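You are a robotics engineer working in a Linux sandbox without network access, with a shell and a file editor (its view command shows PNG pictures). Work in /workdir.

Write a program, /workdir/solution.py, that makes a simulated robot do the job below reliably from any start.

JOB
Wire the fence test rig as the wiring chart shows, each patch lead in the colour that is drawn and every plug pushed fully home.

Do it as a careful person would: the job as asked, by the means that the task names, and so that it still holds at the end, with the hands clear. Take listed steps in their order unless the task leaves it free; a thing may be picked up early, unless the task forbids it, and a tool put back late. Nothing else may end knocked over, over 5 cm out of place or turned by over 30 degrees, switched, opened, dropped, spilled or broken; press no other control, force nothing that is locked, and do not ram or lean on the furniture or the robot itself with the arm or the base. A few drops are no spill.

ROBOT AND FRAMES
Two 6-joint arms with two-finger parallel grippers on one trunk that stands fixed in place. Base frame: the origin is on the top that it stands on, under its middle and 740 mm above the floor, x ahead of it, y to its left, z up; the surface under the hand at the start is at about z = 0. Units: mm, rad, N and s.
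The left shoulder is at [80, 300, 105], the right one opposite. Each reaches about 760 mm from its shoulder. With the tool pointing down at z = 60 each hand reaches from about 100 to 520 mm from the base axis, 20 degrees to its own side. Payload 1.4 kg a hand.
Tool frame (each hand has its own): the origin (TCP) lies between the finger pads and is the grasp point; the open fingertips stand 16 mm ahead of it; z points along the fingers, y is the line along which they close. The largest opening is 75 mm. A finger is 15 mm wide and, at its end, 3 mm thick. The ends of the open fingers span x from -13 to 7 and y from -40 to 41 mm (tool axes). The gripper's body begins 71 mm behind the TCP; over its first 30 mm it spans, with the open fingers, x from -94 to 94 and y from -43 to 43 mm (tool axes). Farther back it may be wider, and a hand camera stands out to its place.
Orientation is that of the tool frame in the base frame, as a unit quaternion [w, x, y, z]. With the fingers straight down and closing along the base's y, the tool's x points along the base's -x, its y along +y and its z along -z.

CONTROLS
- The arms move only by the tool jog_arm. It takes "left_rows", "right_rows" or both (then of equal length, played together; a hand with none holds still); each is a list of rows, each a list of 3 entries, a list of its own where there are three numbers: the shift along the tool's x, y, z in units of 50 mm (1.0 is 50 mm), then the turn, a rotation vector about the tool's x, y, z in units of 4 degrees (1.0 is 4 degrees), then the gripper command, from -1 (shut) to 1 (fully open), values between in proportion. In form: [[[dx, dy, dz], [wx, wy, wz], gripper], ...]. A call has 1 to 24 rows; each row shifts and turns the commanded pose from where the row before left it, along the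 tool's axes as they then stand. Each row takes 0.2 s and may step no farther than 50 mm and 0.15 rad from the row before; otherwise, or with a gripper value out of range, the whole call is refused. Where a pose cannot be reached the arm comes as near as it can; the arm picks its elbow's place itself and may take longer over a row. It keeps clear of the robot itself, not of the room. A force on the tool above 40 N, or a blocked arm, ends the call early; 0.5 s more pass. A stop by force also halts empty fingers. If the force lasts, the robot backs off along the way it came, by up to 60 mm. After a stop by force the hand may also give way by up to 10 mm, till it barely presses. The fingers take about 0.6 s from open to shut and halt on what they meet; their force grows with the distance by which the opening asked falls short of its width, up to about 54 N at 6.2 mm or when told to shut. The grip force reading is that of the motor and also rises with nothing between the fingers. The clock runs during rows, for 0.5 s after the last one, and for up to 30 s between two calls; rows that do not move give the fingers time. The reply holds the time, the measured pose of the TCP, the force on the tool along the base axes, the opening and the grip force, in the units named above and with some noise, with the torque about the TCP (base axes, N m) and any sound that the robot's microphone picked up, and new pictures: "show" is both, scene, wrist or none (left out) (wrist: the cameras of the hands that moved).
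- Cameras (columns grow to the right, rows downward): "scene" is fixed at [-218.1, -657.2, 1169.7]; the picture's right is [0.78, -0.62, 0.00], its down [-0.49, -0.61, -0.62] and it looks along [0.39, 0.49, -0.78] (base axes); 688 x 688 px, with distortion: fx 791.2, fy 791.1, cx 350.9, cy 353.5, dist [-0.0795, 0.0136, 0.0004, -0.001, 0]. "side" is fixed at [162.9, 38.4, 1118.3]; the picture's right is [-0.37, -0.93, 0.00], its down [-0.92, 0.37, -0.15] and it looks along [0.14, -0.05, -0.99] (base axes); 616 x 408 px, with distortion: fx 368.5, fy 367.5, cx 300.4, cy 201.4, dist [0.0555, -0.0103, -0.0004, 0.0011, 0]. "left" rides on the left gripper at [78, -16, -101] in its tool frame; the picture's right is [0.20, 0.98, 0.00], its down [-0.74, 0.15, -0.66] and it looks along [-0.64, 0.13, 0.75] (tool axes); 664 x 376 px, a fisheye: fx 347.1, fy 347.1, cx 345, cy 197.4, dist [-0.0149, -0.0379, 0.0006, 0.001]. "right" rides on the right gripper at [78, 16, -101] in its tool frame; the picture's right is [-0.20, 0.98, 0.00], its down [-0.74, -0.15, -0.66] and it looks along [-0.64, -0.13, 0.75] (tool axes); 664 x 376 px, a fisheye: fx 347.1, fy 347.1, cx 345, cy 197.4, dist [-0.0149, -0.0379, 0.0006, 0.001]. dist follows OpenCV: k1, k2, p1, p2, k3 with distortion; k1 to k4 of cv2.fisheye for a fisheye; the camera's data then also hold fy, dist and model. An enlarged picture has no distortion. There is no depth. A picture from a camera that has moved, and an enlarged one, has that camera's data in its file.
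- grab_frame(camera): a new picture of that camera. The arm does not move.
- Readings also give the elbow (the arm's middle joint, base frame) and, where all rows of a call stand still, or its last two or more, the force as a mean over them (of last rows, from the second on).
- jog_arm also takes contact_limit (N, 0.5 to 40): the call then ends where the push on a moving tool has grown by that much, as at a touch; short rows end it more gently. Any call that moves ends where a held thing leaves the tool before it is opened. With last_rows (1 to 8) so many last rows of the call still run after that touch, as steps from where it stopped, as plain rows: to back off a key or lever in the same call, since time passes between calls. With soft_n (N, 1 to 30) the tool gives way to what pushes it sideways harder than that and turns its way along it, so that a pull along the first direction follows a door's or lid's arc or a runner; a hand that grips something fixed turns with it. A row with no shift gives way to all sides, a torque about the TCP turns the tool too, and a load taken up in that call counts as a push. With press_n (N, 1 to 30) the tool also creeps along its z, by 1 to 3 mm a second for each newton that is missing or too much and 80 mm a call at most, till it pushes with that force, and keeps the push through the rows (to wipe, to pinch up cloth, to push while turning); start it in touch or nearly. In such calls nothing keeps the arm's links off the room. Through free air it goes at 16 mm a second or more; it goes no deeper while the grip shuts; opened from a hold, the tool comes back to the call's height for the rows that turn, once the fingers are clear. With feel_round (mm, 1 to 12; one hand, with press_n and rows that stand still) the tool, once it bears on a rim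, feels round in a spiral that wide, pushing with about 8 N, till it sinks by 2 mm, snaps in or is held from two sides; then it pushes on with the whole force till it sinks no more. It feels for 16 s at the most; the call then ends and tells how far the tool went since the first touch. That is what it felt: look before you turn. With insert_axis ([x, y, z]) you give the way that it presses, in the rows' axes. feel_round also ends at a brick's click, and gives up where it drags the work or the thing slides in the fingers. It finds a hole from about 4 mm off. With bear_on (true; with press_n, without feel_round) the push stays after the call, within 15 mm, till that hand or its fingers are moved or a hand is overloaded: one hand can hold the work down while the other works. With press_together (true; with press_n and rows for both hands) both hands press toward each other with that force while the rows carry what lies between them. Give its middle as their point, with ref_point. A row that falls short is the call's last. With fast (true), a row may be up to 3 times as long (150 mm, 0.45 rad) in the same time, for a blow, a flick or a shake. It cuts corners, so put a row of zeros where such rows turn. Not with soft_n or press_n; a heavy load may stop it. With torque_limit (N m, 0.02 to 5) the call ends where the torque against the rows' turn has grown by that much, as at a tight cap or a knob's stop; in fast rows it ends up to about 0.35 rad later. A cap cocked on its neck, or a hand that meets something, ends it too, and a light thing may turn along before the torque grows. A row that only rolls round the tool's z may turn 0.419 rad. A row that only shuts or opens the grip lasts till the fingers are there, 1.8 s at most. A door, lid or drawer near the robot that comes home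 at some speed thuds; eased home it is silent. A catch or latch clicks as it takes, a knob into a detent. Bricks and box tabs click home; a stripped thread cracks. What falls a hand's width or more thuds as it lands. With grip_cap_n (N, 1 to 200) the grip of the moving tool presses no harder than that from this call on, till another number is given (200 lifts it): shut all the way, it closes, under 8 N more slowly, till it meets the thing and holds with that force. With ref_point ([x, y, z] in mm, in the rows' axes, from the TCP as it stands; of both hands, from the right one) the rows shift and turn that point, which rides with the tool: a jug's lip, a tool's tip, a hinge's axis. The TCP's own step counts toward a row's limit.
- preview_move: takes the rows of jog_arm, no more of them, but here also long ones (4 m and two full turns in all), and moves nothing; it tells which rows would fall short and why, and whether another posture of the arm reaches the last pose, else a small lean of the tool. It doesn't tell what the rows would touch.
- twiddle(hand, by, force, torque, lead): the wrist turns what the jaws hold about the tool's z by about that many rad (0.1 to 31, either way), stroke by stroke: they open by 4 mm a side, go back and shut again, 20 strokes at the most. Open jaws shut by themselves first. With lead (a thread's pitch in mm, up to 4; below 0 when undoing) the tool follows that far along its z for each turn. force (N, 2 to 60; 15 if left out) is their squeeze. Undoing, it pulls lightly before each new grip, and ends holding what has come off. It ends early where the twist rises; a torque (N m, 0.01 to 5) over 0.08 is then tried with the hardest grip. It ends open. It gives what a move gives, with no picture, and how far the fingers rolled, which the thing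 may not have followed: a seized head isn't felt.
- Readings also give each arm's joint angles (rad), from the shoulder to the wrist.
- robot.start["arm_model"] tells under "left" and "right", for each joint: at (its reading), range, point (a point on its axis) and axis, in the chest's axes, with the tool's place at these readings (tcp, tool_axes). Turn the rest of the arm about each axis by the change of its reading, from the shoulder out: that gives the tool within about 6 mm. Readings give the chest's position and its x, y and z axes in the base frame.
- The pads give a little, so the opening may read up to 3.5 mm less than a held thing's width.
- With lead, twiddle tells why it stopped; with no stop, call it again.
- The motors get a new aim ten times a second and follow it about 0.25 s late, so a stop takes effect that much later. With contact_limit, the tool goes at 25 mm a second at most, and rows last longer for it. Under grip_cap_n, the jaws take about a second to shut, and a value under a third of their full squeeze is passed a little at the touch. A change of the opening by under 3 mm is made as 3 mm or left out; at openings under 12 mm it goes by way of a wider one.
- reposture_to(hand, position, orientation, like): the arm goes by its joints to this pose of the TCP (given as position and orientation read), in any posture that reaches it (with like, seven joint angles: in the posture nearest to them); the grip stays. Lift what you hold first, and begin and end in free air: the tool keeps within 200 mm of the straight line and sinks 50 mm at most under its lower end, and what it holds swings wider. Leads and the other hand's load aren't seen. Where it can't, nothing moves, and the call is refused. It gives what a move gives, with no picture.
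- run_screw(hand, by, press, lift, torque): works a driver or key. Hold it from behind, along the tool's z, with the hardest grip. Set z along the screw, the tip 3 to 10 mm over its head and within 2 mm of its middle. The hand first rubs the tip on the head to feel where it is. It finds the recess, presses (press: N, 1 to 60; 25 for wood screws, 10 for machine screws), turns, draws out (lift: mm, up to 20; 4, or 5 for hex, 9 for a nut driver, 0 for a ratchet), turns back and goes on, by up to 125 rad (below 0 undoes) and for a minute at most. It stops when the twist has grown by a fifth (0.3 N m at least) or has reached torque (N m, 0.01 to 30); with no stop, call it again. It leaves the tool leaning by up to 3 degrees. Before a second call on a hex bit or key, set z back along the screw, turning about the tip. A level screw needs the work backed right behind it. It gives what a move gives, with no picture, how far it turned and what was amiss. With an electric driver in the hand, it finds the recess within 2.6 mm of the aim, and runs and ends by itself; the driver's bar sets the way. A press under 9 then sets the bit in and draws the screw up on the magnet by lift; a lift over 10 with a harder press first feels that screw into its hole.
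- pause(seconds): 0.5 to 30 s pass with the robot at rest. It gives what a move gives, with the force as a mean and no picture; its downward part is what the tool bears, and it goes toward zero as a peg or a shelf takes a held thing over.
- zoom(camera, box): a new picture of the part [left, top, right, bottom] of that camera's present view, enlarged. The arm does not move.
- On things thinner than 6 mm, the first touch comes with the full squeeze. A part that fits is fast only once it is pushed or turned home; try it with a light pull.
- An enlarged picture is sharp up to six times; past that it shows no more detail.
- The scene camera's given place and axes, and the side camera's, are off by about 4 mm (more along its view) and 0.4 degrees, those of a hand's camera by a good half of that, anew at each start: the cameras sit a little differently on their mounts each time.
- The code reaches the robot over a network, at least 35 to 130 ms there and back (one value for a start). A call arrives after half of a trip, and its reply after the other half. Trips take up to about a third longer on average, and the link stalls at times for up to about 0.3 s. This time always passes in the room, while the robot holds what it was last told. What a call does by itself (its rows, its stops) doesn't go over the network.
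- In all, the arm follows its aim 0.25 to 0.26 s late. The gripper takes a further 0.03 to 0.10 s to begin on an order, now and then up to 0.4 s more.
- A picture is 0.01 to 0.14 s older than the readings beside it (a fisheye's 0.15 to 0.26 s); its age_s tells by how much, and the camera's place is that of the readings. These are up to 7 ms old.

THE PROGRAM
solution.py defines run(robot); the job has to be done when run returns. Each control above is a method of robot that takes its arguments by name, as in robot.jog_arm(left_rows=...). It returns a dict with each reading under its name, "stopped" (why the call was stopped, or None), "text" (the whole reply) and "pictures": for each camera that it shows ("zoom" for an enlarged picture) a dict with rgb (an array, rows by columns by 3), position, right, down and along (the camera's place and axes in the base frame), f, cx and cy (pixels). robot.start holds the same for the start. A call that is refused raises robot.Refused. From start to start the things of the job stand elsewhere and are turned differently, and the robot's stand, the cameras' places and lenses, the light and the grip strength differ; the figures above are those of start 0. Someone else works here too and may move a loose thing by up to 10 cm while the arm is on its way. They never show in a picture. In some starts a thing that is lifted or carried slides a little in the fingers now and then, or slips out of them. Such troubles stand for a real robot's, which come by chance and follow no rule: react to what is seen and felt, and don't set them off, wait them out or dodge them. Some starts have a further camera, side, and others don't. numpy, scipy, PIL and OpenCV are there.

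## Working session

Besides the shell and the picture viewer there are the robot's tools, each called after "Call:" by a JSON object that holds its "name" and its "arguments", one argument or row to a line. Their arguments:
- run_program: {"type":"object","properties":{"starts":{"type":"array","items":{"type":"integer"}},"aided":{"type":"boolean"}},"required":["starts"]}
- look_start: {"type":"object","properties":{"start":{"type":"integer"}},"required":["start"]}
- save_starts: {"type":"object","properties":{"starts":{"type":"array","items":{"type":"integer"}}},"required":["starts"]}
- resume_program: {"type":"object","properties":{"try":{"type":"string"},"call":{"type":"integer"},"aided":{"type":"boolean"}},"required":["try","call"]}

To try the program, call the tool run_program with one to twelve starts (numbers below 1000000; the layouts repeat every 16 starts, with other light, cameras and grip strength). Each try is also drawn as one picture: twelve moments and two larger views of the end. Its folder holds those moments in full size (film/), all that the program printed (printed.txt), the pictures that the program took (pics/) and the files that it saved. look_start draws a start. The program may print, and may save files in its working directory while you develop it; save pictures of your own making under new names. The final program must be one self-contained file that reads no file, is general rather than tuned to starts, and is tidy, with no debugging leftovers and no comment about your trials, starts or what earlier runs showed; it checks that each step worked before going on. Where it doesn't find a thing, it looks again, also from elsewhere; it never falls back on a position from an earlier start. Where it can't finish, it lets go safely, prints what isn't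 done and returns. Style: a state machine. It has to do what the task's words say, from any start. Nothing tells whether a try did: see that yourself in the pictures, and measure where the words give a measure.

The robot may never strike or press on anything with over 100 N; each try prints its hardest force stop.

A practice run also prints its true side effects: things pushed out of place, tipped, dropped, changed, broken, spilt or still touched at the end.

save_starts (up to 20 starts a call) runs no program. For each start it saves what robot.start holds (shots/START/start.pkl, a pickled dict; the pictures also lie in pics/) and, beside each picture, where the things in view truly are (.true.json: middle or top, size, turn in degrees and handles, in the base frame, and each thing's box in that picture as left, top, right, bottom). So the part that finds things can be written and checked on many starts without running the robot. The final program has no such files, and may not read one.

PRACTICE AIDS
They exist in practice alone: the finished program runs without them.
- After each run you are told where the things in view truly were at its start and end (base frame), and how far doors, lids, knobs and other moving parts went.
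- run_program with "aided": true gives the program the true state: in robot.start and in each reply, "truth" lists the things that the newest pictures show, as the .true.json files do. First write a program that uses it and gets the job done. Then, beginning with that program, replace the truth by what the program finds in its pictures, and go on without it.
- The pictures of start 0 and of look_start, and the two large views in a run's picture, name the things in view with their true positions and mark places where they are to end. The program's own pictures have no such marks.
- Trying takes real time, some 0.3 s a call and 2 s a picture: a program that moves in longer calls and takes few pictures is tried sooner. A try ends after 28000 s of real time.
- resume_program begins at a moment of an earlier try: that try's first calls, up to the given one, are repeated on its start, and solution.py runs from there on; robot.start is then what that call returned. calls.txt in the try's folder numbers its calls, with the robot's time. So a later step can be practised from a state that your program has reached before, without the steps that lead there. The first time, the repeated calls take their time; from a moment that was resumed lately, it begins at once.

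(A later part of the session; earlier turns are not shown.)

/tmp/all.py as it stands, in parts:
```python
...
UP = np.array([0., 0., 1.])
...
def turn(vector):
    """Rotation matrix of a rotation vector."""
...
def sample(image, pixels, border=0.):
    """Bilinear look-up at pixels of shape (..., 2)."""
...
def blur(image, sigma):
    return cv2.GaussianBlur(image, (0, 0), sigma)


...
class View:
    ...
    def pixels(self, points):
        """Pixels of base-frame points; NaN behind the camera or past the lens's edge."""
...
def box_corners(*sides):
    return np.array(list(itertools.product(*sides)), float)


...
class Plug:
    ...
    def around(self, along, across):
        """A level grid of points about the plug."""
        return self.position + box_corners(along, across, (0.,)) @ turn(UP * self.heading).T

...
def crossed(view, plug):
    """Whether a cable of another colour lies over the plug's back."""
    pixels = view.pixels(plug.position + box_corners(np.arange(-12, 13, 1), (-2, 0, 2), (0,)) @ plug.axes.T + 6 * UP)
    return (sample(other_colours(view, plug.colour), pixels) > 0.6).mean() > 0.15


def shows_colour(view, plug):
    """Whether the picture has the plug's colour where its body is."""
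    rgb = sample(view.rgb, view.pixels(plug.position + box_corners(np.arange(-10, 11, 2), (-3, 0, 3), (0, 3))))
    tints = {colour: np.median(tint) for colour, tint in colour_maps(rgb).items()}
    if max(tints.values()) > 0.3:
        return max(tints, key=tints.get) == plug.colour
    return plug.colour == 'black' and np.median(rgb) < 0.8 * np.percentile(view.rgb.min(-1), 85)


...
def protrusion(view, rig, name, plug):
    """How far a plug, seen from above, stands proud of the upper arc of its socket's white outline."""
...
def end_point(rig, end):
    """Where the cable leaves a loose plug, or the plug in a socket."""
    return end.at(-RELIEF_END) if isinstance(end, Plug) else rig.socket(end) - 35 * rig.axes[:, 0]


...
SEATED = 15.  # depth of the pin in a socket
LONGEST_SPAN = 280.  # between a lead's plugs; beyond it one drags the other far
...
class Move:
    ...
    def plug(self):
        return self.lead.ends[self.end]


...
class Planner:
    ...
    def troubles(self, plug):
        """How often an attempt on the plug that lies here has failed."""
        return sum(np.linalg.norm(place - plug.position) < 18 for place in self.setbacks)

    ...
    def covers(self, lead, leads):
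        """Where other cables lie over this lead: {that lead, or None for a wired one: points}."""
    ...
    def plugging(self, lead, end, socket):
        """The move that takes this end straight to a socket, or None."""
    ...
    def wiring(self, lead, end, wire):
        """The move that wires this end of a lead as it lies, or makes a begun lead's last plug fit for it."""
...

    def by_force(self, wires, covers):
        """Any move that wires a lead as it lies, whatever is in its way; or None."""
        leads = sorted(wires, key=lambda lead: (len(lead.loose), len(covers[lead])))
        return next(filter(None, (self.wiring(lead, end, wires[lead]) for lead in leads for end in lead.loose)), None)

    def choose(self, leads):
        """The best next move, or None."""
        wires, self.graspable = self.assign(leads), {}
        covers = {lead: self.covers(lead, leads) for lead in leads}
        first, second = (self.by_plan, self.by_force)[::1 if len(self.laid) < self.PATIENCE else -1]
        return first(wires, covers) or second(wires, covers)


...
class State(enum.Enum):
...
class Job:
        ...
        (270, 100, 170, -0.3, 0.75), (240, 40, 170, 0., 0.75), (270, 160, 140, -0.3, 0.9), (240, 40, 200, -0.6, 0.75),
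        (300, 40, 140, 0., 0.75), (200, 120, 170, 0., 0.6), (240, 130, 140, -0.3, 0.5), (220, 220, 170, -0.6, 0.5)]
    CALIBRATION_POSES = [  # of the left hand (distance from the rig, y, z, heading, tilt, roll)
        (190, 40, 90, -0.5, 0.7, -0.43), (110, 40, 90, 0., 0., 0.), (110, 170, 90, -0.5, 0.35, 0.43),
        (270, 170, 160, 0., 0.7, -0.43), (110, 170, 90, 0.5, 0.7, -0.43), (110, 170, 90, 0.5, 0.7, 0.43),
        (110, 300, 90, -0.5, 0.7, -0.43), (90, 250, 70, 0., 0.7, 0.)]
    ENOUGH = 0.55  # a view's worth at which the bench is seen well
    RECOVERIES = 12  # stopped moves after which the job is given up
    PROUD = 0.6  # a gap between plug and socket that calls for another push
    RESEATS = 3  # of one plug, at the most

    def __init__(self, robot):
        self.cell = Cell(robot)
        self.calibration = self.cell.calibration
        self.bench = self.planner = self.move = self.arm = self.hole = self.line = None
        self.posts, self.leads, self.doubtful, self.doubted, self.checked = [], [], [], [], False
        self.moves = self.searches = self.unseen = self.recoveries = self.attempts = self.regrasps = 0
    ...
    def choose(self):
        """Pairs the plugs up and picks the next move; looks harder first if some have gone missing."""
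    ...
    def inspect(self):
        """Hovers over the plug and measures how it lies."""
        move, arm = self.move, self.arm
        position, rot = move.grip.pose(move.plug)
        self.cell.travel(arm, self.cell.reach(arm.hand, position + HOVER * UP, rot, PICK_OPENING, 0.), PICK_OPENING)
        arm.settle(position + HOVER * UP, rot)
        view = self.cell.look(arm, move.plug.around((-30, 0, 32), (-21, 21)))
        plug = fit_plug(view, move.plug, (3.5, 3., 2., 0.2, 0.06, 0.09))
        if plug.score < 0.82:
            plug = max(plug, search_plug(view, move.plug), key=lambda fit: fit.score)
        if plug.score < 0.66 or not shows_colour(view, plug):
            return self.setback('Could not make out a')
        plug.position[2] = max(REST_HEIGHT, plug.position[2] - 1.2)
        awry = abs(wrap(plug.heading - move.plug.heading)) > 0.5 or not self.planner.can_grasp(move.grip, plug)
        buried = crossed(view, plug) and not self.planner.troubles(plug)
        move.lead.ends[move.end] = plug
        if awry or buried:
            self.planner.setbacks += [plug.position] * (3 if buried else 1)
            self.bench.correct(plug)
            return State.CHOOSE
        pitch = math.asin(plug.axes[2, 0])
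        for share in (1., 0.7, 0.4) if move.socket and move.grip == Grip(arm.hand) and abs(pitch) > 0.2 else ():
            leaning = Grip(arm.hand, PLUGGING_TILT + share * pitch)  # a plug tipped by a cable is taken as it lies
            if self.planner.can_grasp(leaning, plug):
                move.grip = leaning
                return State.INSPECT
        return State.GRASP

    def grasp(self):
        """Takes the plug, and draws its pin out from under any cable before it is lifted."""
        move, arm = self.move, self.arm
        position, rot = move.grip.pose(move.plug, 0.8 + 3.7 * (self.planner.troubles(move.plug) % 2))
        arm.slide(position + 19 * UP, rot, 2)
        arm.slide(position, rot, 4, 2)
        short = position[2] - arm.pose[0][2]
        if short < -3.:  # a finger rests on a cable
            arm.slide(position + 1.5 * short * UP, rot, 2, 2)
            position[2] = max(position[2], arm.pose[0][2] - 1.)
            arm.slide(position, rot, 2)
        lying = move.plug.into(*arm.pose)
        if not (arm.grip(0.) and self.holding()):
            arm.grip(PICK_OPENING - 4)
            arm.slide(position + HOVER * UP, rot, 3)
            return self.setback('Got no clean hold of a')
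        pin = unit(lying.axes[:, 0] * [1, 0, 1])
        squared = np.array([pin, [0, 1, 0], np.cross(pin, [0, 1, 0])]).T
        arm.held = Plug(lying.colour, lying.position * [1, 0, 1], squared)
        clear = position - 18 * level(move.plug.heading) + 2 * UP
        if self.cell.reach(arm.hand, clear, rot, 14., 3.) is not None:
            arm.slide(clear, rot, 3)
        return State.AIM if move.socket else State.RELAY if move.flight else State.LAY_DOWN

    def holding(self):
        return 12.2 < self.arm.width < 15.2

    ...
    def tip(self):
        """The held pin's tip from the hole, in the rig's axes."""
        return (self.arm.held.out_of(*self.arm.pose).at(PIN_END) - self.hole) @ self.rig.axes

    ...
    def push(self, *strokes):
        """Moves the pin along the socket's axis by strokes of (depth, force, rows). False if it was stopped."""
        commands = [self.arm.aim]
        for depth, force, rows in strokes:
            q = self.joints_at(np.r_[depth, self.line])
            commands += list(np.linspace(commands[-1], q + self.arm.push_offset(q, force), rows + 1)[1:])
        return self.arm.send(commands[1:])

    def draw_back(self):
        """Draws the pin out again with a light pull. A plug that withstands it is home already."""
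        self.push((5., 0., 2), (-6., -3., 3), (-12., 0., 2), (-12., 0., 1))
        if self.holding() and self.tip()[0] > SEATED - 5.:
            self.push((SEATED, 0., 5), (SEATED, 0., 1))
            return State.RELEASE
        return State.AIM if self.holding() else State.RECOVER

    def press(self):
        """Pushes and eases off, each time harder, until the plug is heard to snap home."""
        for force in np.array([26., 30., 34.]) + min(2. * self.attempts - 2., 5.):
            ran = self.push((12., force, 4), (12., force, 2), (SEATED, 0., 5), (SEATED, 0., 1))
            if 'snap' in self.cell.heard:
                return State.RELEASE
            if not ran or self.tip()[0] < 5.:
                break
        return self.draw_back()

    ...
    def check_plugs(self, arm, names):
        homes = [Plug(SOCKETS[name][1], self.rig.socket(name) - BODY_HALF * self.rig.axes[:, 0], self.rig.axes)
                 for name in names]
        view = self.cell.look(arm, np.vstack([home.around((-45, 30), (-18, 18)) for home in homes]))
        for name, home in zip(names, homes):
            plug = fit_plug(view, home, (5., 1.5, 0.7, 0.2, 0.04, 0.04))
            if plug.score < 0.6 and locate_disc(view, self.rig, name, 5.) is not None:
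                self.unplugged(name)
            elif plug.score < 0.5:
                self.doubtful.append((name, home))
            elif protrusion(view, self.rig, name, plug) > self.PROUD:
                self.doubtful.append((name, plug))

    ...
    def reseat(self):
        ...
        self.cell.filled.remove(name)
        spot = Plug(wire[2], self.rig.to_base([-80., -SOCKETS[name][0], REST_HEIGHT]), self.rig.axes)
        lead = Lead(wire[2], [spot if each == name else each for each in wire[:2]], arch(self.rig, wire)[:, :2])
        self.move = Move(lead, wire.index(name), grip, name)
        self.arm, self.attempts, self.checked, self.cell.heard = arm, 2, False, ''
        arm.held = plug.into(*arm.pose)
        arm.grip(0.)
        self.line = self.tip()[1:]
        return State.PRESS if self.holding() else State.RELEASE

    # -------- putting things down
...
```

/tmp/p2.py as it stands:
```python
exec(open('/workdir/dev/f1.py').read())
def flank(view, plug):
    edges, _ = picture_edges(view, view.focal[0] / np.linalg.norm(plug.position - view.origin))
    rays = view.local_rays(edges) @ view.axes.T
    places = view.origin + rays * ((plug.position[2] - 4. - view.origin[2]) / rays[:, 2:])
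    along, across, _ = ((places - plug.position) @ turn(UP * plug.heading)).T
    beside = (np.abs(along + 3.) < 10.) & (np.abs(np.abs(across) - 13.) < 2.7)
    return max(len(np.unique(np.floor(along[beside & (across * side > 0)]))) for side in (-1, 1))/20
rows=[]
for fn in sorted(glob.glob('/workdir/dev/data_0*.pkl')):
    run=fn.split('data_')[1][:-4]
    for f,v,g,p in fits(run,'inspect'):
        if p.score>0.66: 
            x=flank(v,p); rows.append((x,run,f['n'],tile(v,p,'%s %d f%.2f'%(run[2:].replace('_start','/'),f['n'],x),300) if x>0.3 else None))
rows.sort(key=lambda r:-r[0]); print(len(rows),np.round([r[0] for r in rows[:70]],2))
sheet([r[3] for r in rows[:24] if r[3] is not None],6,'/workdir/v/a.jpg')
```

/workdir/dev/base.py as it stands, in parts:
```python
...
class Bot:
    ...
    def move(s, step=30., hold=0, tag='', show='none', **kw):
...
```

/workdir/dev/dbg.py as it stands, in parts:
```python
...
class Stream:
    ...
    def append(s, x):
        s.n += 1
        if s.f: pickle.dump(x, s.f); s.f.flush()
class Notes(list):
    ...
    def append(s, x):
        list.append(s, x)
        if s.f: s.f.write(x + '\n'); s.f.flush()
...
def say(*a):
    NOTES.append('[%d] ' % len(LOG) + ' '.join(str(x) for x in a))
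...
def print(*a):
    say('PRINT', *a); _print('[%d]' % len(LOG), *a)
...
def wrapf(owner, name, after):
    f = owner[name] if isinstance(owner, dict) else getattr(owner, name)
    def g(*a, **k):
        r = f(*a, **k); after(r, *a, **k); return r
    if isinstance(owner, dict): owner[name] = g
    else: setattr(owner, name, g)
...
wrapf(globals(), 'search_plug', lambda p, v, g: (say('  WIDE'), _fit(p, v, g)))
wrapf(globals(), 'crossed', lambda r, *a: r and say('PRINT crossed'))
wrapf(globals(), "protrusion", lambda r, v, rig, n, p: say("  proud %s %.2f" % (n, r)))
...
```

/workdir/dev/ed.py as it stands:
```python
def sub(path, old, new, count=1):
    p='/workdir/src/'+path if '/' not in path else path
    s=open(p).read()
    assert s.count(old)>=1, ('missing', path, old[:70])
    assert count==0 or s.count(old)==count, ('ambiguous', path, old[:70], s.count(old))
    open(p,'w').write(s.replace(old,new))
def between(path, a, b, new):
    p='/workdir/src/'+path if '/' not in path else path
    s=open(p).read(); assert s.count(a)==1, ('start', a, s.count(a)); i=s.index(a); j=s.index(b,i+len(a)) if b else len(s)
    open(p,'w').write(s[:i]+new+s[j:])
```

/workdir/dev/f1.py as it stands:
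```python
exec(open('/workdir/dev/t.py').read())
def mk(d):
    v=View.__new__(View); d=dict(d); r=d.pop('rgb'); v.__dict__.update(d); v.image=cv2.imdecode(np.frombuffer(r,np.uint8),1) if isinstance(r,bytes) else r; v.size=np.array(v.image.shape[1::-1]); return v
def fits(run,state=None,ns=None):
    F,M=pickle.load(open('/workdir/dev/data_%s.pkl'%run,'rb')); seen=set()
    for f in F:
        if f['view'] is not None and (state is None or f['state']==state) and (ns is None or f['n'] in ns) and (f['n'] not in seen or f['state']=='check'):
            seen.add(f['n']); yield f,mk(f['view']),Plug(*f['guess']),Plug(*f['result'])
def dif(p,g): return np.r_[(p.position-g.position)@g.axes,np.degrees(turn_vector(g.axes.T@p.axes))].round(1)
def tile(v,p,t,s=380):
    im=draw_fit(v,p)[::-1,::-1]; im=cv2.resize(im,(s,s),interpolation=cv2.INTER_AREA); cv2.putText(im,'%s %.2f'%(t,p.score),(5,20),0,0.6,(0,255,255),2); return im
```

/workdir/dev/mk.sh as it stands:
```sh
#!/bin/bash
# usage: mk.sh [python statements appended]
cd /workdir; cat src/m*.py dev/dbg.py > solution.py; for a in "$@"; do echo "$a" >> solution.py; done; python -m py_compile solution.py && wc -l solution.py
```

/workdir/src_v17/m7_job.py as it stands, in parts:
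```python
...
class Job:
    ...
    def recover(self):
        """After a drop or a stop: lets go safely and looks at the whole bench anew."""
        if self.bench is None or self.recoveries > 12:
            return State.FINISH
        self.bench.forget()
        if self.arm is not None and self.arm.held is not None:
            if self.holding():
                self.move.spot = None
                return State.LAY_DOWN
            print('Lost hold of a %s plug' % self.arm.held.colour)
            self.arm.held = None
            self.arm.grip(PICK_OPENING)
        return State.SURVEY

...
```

View /workdir/v/a.jpg

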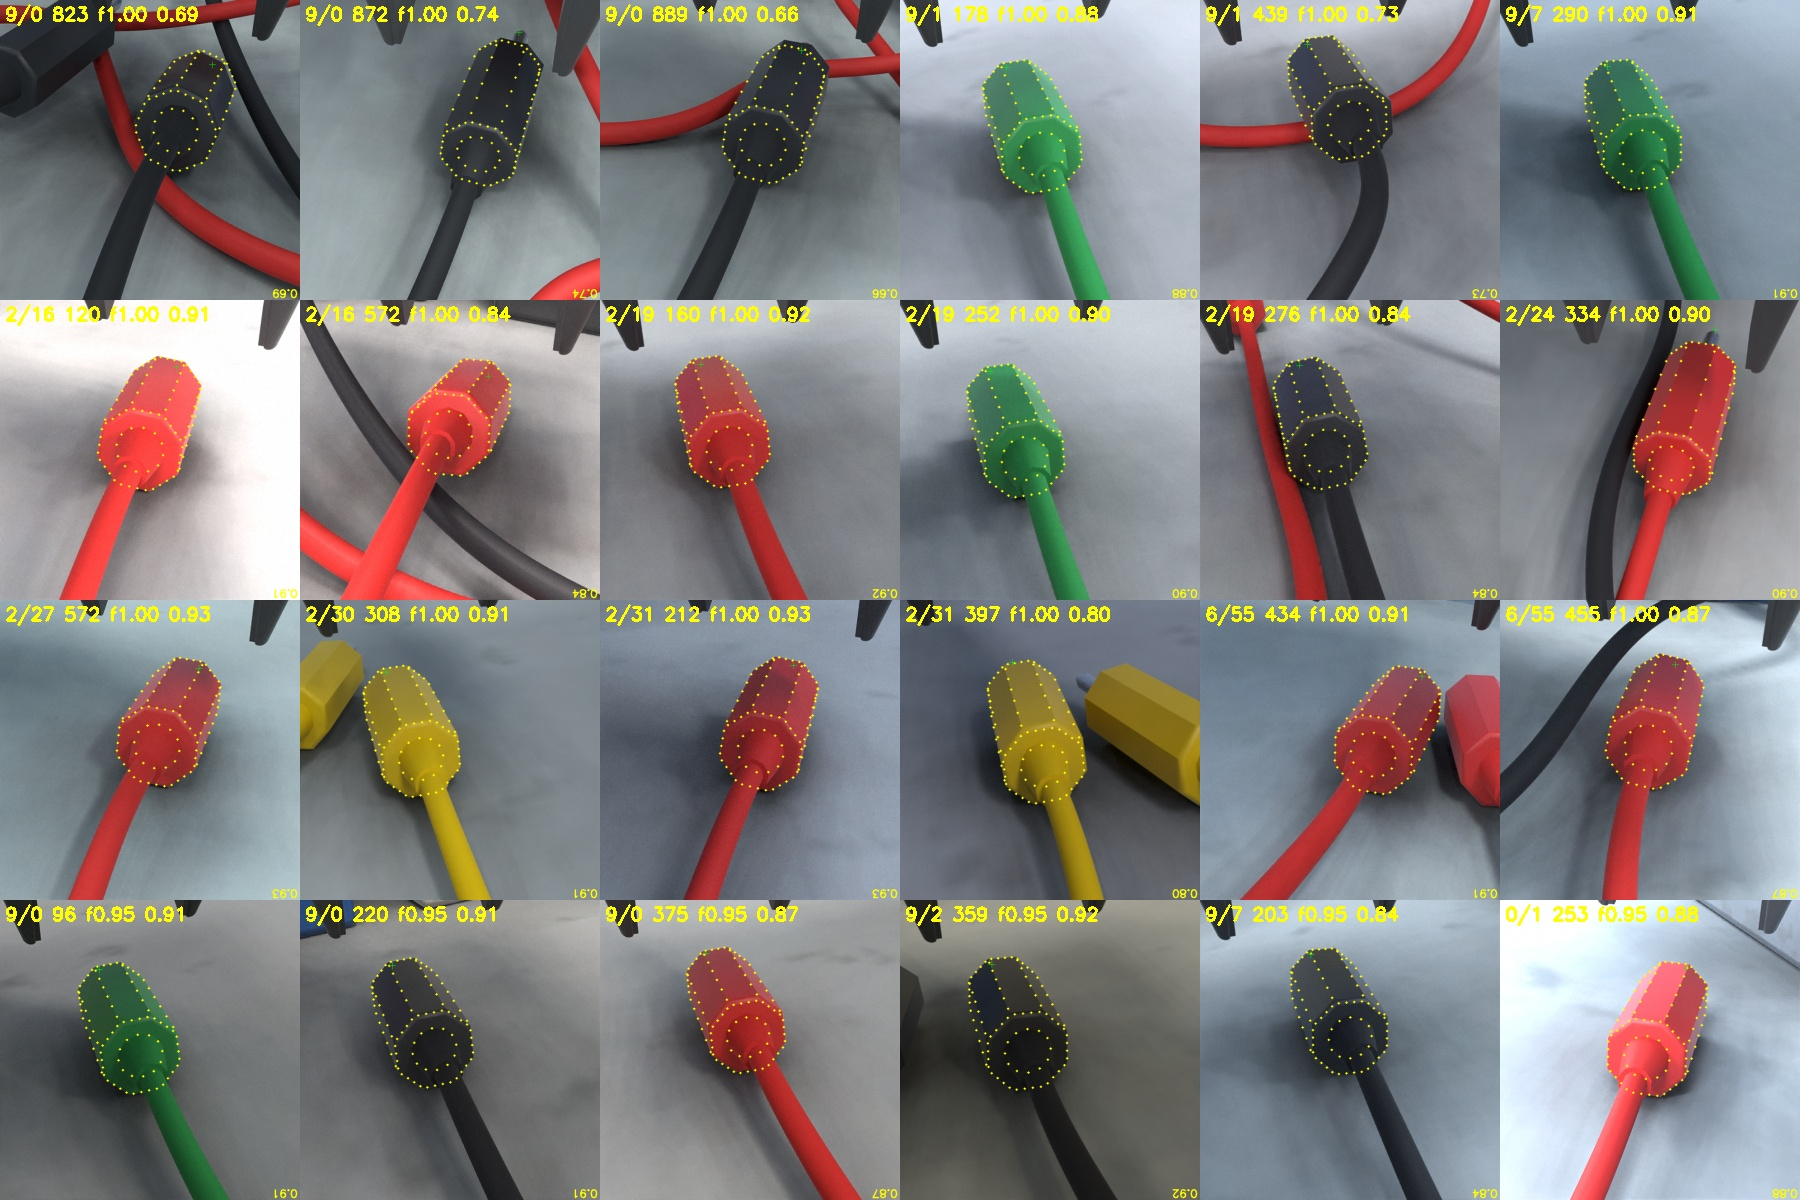

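```bash
cd /workdir; export OMP_NUM_THREADS=1; python - <<'E'
s=open('/tmp/p2.py').read()
a=s.index('def flank'); b=s.index('rows=[]')
s=s[:a]+'''def flank(view, plug):
    across = np.arange(10., 16., 0.3)
    places = box_corners(np.arange(-13, 8, 1), np.r_[-across, across], (-4.,)) @ turn(UP * plug.heading).T
    shades = np.log(sample(blur(view.rgb, 1.5), view.pixels(plug.position + places)) + 25.).reshape(-1, 2, len(across), 3)
    steps = np.abs(shades[:, :, 3:] - shades[:, :, :-3]).max((2, 3))
    return np.median(steps, 0).max()
'''+s[b:].replace('x>0.3','x>0.1')
open('/tmp/p2.py','w').write(s)
E
python /tmp/p2.py
```

```text
452 [1.17 1.12 0.64 0.62 0.61 0.6  0.59 0.57 0.54 0.52 0.51 0.51 0.5  0.46 0.45 0.45 0.37 0.31 0.3  0.3  0.29 0.29 0.25 0.22 0.21 0.2  0.2  0.2  0.2  0.19 0.19 0.19 0.18 0.18 0.18 0.18 0.17
 0.17 0.17 0.17 0.16 0.15 0.15 0.15 0.15 0.14 0.14 0.14 0.14 0.14 0.14 0.14 0.14 0.14 0.14 0.13 0.13 0.13 0.13 0.13 0.13 0.13 0.13 0.13 0.13 0.13 0.13 0.12 0.12 0.12]
```

View /workdir/v/a.jpg

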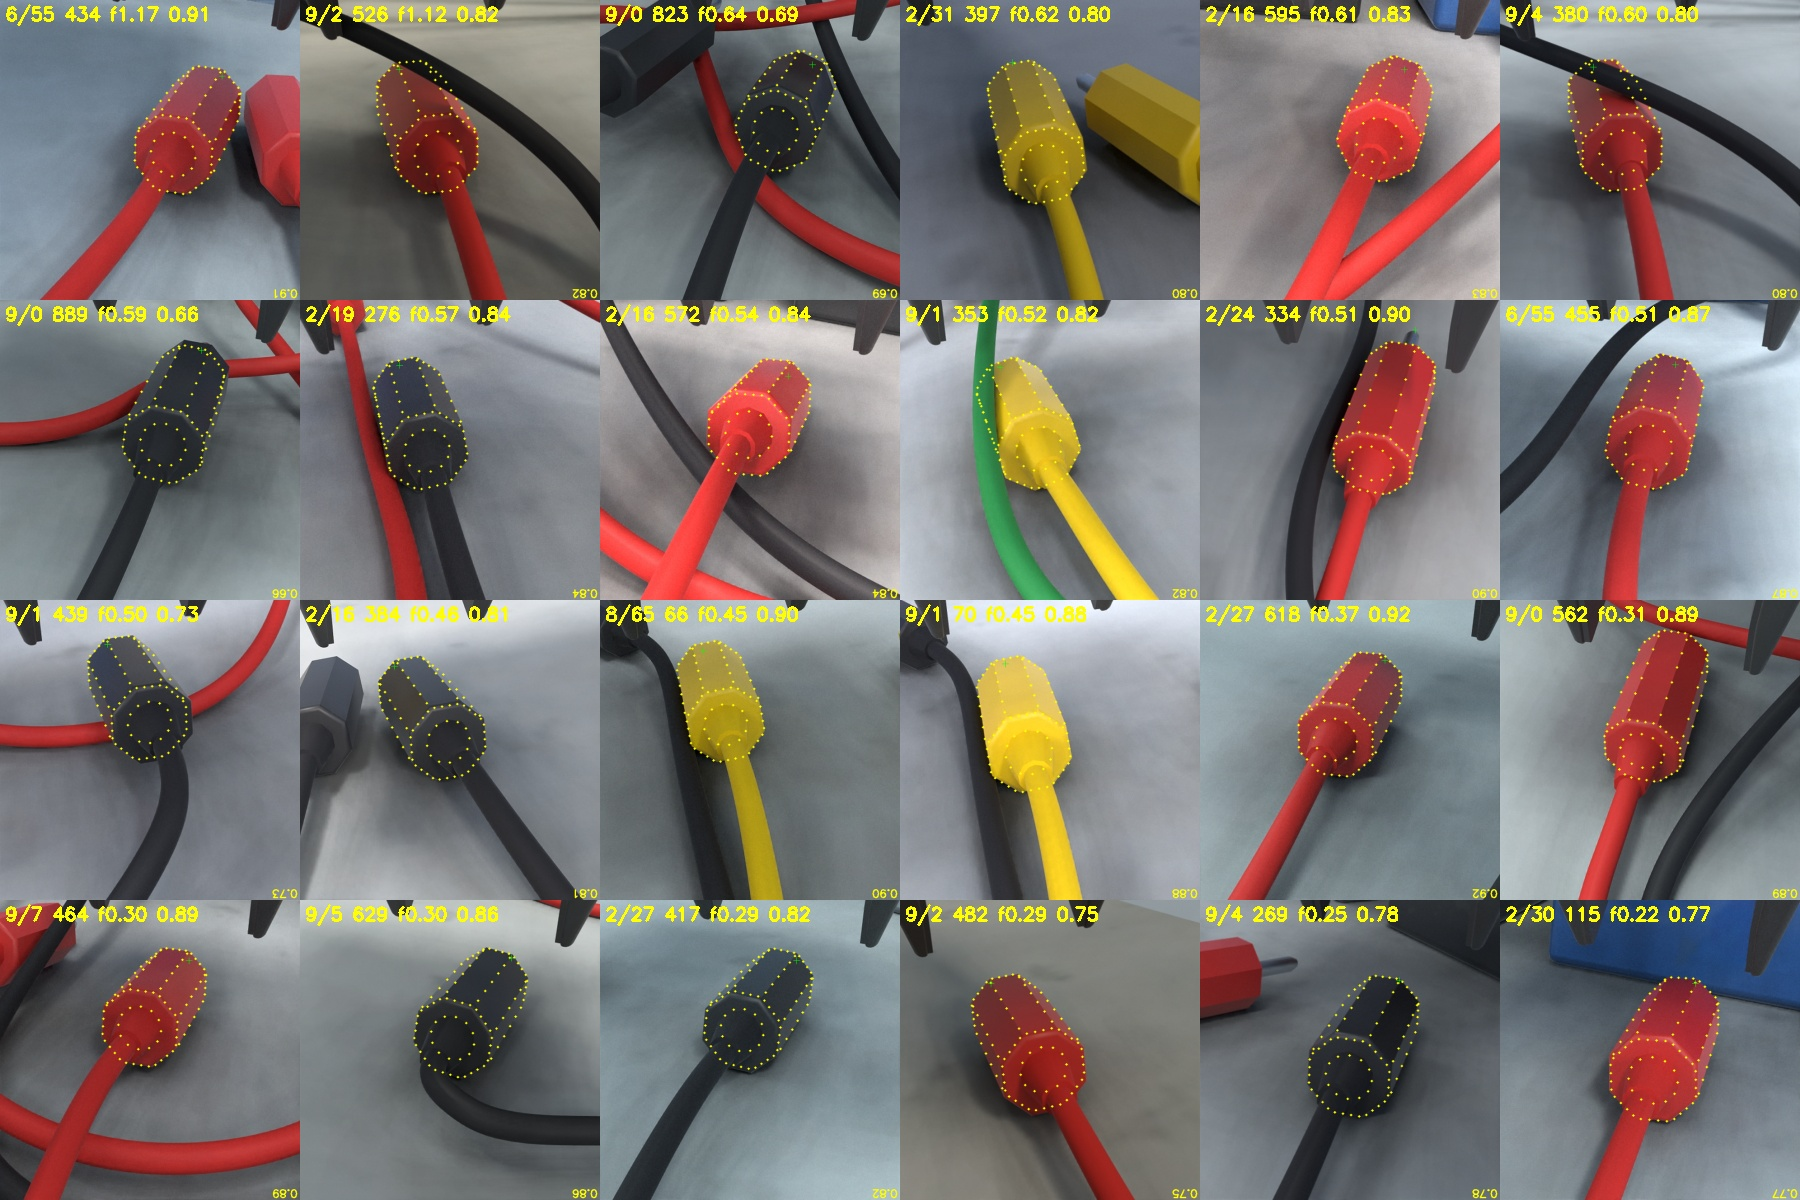

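```bash
cd /workdir; export OMP_NUM_THREADS=1; python - <<'E'
exec(open('/workdir/dev/ed.py').read())
sub('m4_fit.py','''def shows_colour(view, plug):''','''def flanked(view, plug):
    """Whether a sharp edge runs beside the plug: something lies there that the fingers would pinch with it."""
    along, across = np.arange(-13, 8, 1), np.arange(10., 16., 0.3)
    places = plug.around(along, np.r_[-across, across]) - 4 * UP
    shades = np.log(sample(blur(view.rgb, 1.5), view.pixels(places)) + 25.).reshape(len(along), 2, len(across), 3)
    return np.median(np.abs(shades[:, :, 3:] - shades[:, :, :-3]).max((2, 3)), 0).max() > 0.35


def shows_colour(view, plug):''')
sub('m8_job.py','''        buried = crossed(view, plug) and not self.planner.troubles(plug)
        move.lead.ends[move.end] = plug
        if awry or buried:
''','''        buried, hemmed = [test(view, plug) and not self.planner.troubles(plug) for test in (crossed, flanked)]
        move.lead.ends[move.end] = plug
        if awry or buried or hemmed:
''')
sub('m8_job.py','''        """Takes the plug, and draws its pin out from under any cable before it is lifted."""''','''        """Takes the plug, higher up if it has given trouble, and draws its pin out from under any cable."""''')
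sub('m8_job.py','''    def draw_back(self):
        """Draws the pin out again with a light pull. A plug that withstands it is home already."""
        self.push((5., 0., 2), (-6., -3., 3), (-12., 0., 2), (-12., 0., 1))
        if self.holding() and self.tip()[0] > SEATED - 5.:
            self.push((SEATED, 0., 5), (SEATED, 0., 1))
            return State.RELEASE
''','''    def push_home(self, force):
        """One firm push, eased off again. False if it was stopped."""
        return self.push((12., force, 4), (12., force, 2), (SEATED, 0., 5), (SEATED, 0., 1))

    def draw_back(self):
        """Draws the pin out again with a light pull. A plug that withstands it has snapped in already."""
        self.push((5., 0., 2), (-6., -3., 3), (-12., 0., 2), (-12., 0., 1))
        if self.holding() and self.tip()[0] > SEATED - 5.:
            self.push((SEATED, 0., 5), (SEATED, 0., 1))
            self.push_home(self.FIRM)
            return State.RELEASE
''')
sub('m8_job.py','''        for force in np.array([26., 30., 34.]) + min(2. * self.attempts - 2., 5.):
            ran = self.push((12., force, 4), (12., force, 2), (SEATED, 0., 5), (SEATED, 0., 1))
''','''        for force in self.FIRM + np.array([0., 4., 8.]) + min(2. * self.attempts - 2., 5.):
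            ran = self.push_home(force)
''')
sub('m8_job.py','''    PROUD = 0.6  #''','''    FIRM = 26.  # a push that seats a plug, in N
    PROUD = 0.6  #''')
sub('m8_job.py','''protrusion(view, self.rig, name, plug) > self.PROUD:''','''protrusion(view, self.rig, name, plug) > self.PROUD * (1 + self.doubted.count(name) / 2):''')
sub('m8_job.py','''        return State.PRESS if self.holding() else State.RELEASE
''','''        if self.holding():
            if self.doubted.count(name) == 2:  # a plain push has not helped
                return State.PRESS
            self.push_home(self.FIRM + 2.)
        return State.RELEASE
''')
between('m7_plan.py','    def by_force(self, wires, covers):','    def choose(self, leads):','''    def by_force(self, wires, covers):
        """Any move that wires a lead as it lies, whatever is in its way; or None."""
        ends = [(lead, end) for lead in sorted(wires, key=lambda lead: (len(lead.loose), len(covers[lead])))
                for end in lead.loose]
        moves = [self.wiring(lead, end, wires[lead]) for lead, end in ends]
        for lead, end in ends if len(self.laid) > self.PATIENCE + 2 else []:  # a kinked lead never lands as a U
            span = np.linalg.norm(end_point(self.rig, wires[lead][end]) - end_point(self.rig, lead.ends[1 - end]))
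            if len(lead.loose) == 2 and span < LONGEST_SPAN + 40.:
                moves.append(self.plugging(lead, end, wires[lead][end]))
        return next(filter(None, moves), None)

''')
sub('/workdir/dev/dbg.py',"wrapf(globals(), 'crossed',","wrapf(globals(), 'flanked', lambda r, *a: r and say('PRINT flanked'))\nwrapf(globals(), 'crossed',")
E
cat src/m*.py > /tmp/all.py; python dev/lint.py /tmp/all.py | grep -v "never used"; awk 'length>120' /tmp/all.py; cat > /tmp/p3.py <<'E'
exec(open('/workdir/dev/f1.py').read())
n=0;k=0
for run in ('028_start65','022_start19','022_start24'):
    for f,v,g,p in fits(run,'inspect'):
        n+=1
        if flanked(v,p): print(run,f['n'])
print(n)
E
python /tmp/p3.py; python dev/mkstate.py 028_start61 787 2>&1 | tail -1 | cut -c1-100; sed -n '784,790p' runs/028_start61/calls.txt
```

```text
028_start65 66
022_start19 276
022_start24 334
52
['BATTERY -', 'BAT -', 'OUT -', 'ENERGISER -', 'ENERGISER EARTH', 'METER EARTH', 'ENERGISER FENCE', 
784 1818.8 s zoom
785 1821.3 s jog_arm
786 1821.4 s zoom
787 1824.8 s jog_arm
788 1826.5 s jog_arm
789 1828.3 s jog_arm
790 1828.4 s zoom
```

```bash
cd /workdir; bash dev/mk.sh "RESUME=('028_start61_787','CHECK')"
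```

```text
2517 solution.py
```

Call:
{"name": "resume_program", "arguments": {
  "try": "028_start61",
  "call": 787
}}

```text
start 61: the program ran to its end; ended at 1912 s after 47 calls; force stops 0; side effects: none; picture: runs/029_start61/film.png
truly, at the start (base frame, mm): red patch lead middle [135.0, 83.0, 3.0]; red plug middle [245.0, 94.0, 8.0], turned -98.0 degrees; red plug middle [238.0, 39.0, 7.0], turned -101.0 degrees; black patch lead middle [189.0, 196.0, 3.0]; black plug middle [265.0, 275.0, 7.0], turned -57.0 degrees; black plug middle [292.0, 233.0, 7.0], turned -57.0 degrees; red patch lead middle [204.0, -44.0, 3.0]; red plug middle [314.0, -32.0, 7.0], turned -97.0 degrees; red plug middle [307.0, -82.0, 7.0], turned -97.0 degrees; black patch lead middle [255.0, 79.0, 3.0]; black plug middle [365.0, 69.0, 7.0], turned -108.0 degrees; black plug middle [349.0, 21.0, 7.0], turned -109.0 degrees; red patch lead middle [251.0, -332.0, 4.0]; red plug middle [360.0, -350.0, 7.0], turned -112.0 degrees; red plug middle [342.0, -396.0, 7.0], turned -112.0 degrees; black patch lead middle [222.0, -171.0, 3.0]
truly, at the end (base frame, mm): red patch lead middle [311.0, -220.0, 20.0]; red plug middle [414.0, -146.0, 35.0], turned -91.0 degrees; red plug middle [414.0, -293.0, 35.0], turned -90.0 degrees; black patch lead middle [322.0, 68.0, 21.0]; black plug middle [414.0, 178.0, 35.0], turned -90.0 degrees; black plug middle [414.0, -44.0, 35.0], turned -90.0 degrees; red patch lead middle [322.0, 101.0, 22.0]; red plug middle [414.0, 212.0, 35.0], turned -90.0 degrees; red plug middle [414.0, -10.0, 35.0], turned -90.0 degrees; black patch lead middle [316.0, -21.0, 18.0]; black plug middle [414.0, 68.0, 35.0], turned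 -90.0 degrees; black plug middle [414.0, -112.0, 35.0], turned -90.0 degrees; red patch lead middle [320.0, 17.0, 16.0]; red plug middle [414.0, -78.0, 35.0], turned 90.0 degrees; red plug middle [414.0, 102.0, 35.0], turned 90.0 degrees; black patch lead middle [308.0, -221.0, 17.0]
[47] The rig is wired as the chart shows.
```

```bash
cd /workdir; grep "proud METER\|reseat\|grip\|push\|heard\|STOP\|check\|PRINT" runs/029_start61/notes.txt | cut -c1-140; bash dev/mk.sh "REPLAY=('028_start65',66)" "STOP_AFTER=2"
```

```text
[18]   proud METER FENCE 1.08
[18]   proud METER EARTH -0.13
[18] check -> RESEAT t=1860 cpu=6.7 calls=18 
[24]   grip 0.0 13.3 50.9
[25]   push (12.0, 28.0, 4) [13.8 -0.7 -0.5] None
[25] reseat -> RELEASE t=1874 cpu=0.5 calls=7 
[26]   grip 24.0 24.3 0.1
[46]   proud METER FENCE -0.35
[46]   proud METER EARTH -0.34
[46] check -> RESEAT t=1908 cpu=6.9 calls=18 
[46] reseat -> CHOOSE t=1908 cpu=0.0 calls=0 
[47] PRINT The rig is wired as the chart shows.
2518 solution.py
```

Call:
{"name": "resume_program", "arguments": {
  "try": "028_start65",
  "call": 66
}}

```text
start 65: the program ran to its end; ended at 241 s after 24 calls; force stops 0; side effects: none; picture: runs/030_start65/film.png
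truly, at the start (base frame, mm): red patch lead middle [321.0, 219.0, 3.0]; red plug middle [425.0, 256.0, 7.0], turned -84.0 degrees; red plug middle [430.0, 207.0, 7.0], turned -79.0 degrees; black patch lead middle [228.0, 287.0, 3.0]; black plug middle [307.0, 365.0, 7.0], turned -59.0 degrees; black plug middle [333.0, 322.0, 7.0], turned -59.0 degrees; red patch lead middle [283.0, 15.0, 3.0]; red plug middle [385.0, 57.0, 7.0], turned -81.0 degrees; red plug middle [393.0, 8.0, 7.0], turned -81.0 degrees; black patch lead middle [275.0, 145.0, 3.0]; black plug middle [382.0, 170.0, 7.0], turned -89.0 degrees; black plug middle [383.0, 120.0, 7.0], turned -91.0 degrees; red patch lead middle [311.0, -309.0, 3.0]; red plug middle [407.0, -255.0, 7.0], turned -74.0 degrees; red plug middle [421.0, -303.0, 7.0], turned -74.0 degrees; black patch lead middle [287.0, -84.0, 3.0]
truly, at the end (base frame, mm): red patch lead middle [321.0, 219.0, 3.0]; red plug middle [425.0, 256.0, 7.0], turned -84.0 degrees; red plug middle [430.0, 207.0, 7.0], turned -79.0 degrees; black patch lead middle [228.0, 287.0, 3.0]; black plug middle [307.0, 365.0, 7.0], turned -59.0 degrees; black plug middle [333.0, 322.0, 7.0], turned -59.0 degrees; red patch lead middle [283.0, 15.0, 3.0]; red plug middle [385.0, 57.0, 7.0], turned -81.0 degrees; red plug middle [393.0, 8.0, 7.0], turned -81.0 degrees; black patch lead middle [275.0, 145.0, 3.0]; black plug middle [382.0, 170.0, 7.0], turned -89.0 degrees; black plug middle [383.0, 120.0, 7.0], turned -91.0 degrees; red patch lead middle [311.0, -309.0, 3.0]; red plug middle [407.0, -255.0, 7.0], turned -74.0 degrees; red plug middle [421.0, -303.0, 7.0], turned -74.0 degrees; black patch lead middle [287.0, -84.0, 3.0]
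[90] Not fully wired: SOLAR + to PV + (red); SOLAR - to PV - (black); BATTERY + to BAT + (red); BATTERY - to BAT - (black); OUT + to ENERGISER + (red); OUT - to ENERGISER - (black); ENERGISER EARTH to METER EARTH (green); ENERGISER FENCE to METER FENCE (yellow)
```

```bash
cd /workdir; awk -F'[][]' '$2>60' runs/030_start65/notes.txt | cut -c1-150 | head -40
```

```text
[61] survey -> CHOOSE t=127 cpu=6.7 calls=19 
[61] choose -> INSPECT t=127 cpu=9.3 calls=0 MOVE 1: right yellow end 0 u=432 hd=-1 -> None RELAY u=795 d=190 hd=4 tilt 0.7 False
[65]   settle err [-1.3 -0.4  1.2] fric [ 4.2 10.3  8.4  8.3  6.9  6.1]
[66]   fit 0.90 yellow [ 324.3 -106.8   10.2] moved [ 5.2 -0.1  3.3] [-2.5  0.5 -3.3] in hand [ 17.4   0.2 -34.7]
[66] PRINT flanked
[66] inspect -> CHOOSE t=150 cpu=0.9 calls=5 
[66] choose -> INSPECT t=150 cpu=8.5 calls=0 MOVE 2: right yellow end 1 u=486 hd=-6 -> None RELAY u=845 d=190 hd=4 tilt 0.7 False
[69]   settle err [-1.5 -0.7 -1.6] fric [ 3.9  8.2 10.7  8.2  6.9  5. ]
[70]   fit 0.91 yellow [ 322.5 -156.8    9.3] moved [-4.6  2.4  2.4] [-3.5 -0.7  1. ] in hand [  7.9   3.5 -32.7]
[70] inspect -> GRASP t=186 cpu=0.7 calls=4 
[71]   slide err [-1.2  0.4 -1. ] [0.3 0.2 0.4] tipz 20.0
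[72]   slide err [-1.6 -0.4  1.4] [-0.1  0.4 -0. ] tipz 3.4
[73]   grip 0.0 13.5 58.9
[74]   slide err [ 0.8 -0.5 -0.1] [ 0.3 -0.3 -0.2] tipz 3.9
[74] grasp -> RELAY t=193 cpu=0.0 calls=4 
[79]   slide err [0.1 2.2 0.8] [ 0.9 -0.6  0.1] tipz 4.7
[80]   grip 40.0 40.3 0.1
[81]   slide err [ 0.6  0.1 -1.4] [ 0.3 -0.3 -0.1] tipz 31.2
[81] relay -> SURVEY t=217 cpu=0.3 calls=7 
[90] PRINT Not fully wired: SOLAR + to PV + (red); SOLAR - to PV - (black); BATTERY + to BAT + (red); BATTERY - to BAT - (black); OUT + to ENERGISER +
[90]    left [-3.7 -0.4  0.5  5.8 -0.6  2. ] [0.6 0.1 0.3] [-2.1 -0.1  1.6] [-0.  -0.1 -0.1] [-1.4]
[90]    right [ 3.5 -0.2 -0.6 -2.2  0.8  0.1] [0.4 0.  0.2] [ 1.9  2.6 -2.5] [ 0.   0.3 -0.3] [-4.2]
[90] finish -> DONE t=241 cpu=0.2 calls=1 [448.6 334.3   3.5] tips 4 posts 160 sightings [12, 9, 6, 7, 5, 8, 5, 4, 5, 7, 14, 11, 6, 4, 6, 8, 5, 5, 6, 
[90] real 149 s, cpu 44 s, 390 MB
```

```bash
cd /workdir; ls src; cp -r src src_v31; cat src/m*.py > solution.py; python -m py_compile solution.py && wc solution.py; grep -n -i "replay\|STOP_AFTER\|dbg\|pickle\|open(" solution.py | head; cat dev/fin.py
```

```text
m1_geom.py
m2_rig.py
m3_bench.py
m4_fit.py
m5_arms.py
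m6_leads.py
m7_plan.py
m8_job.py
  2385  15718 129288 solution.py
"""fin.py RUN... : last 8 zoom pictures of each try"""
import sys,glob,cv2,numpy as np
rows=[]
for run in sys.argv[1:]:
    fs=sorted(glob.glob('/workdir/runs/%s/pics/*zoom*.png'%run),key=lambda f:int(f.split('/')[-1].split('_')[0]))[-8:]
    ims=[cv2.resize(cv2.imread(f)[::-1,::-1],(230,230),interpolation=cv2.INTER_AREA) for f in fs]
    r=np.hstack(ims); cv2.putText(r,run,(3,222),0,0.5,(0,255,255),1); rows.append(r)
cv2.imwrite('/workdir/v/b.jpg',np.vstack(rows),[cv2.IMWRITE_JPEG_QUALITY,90])
```

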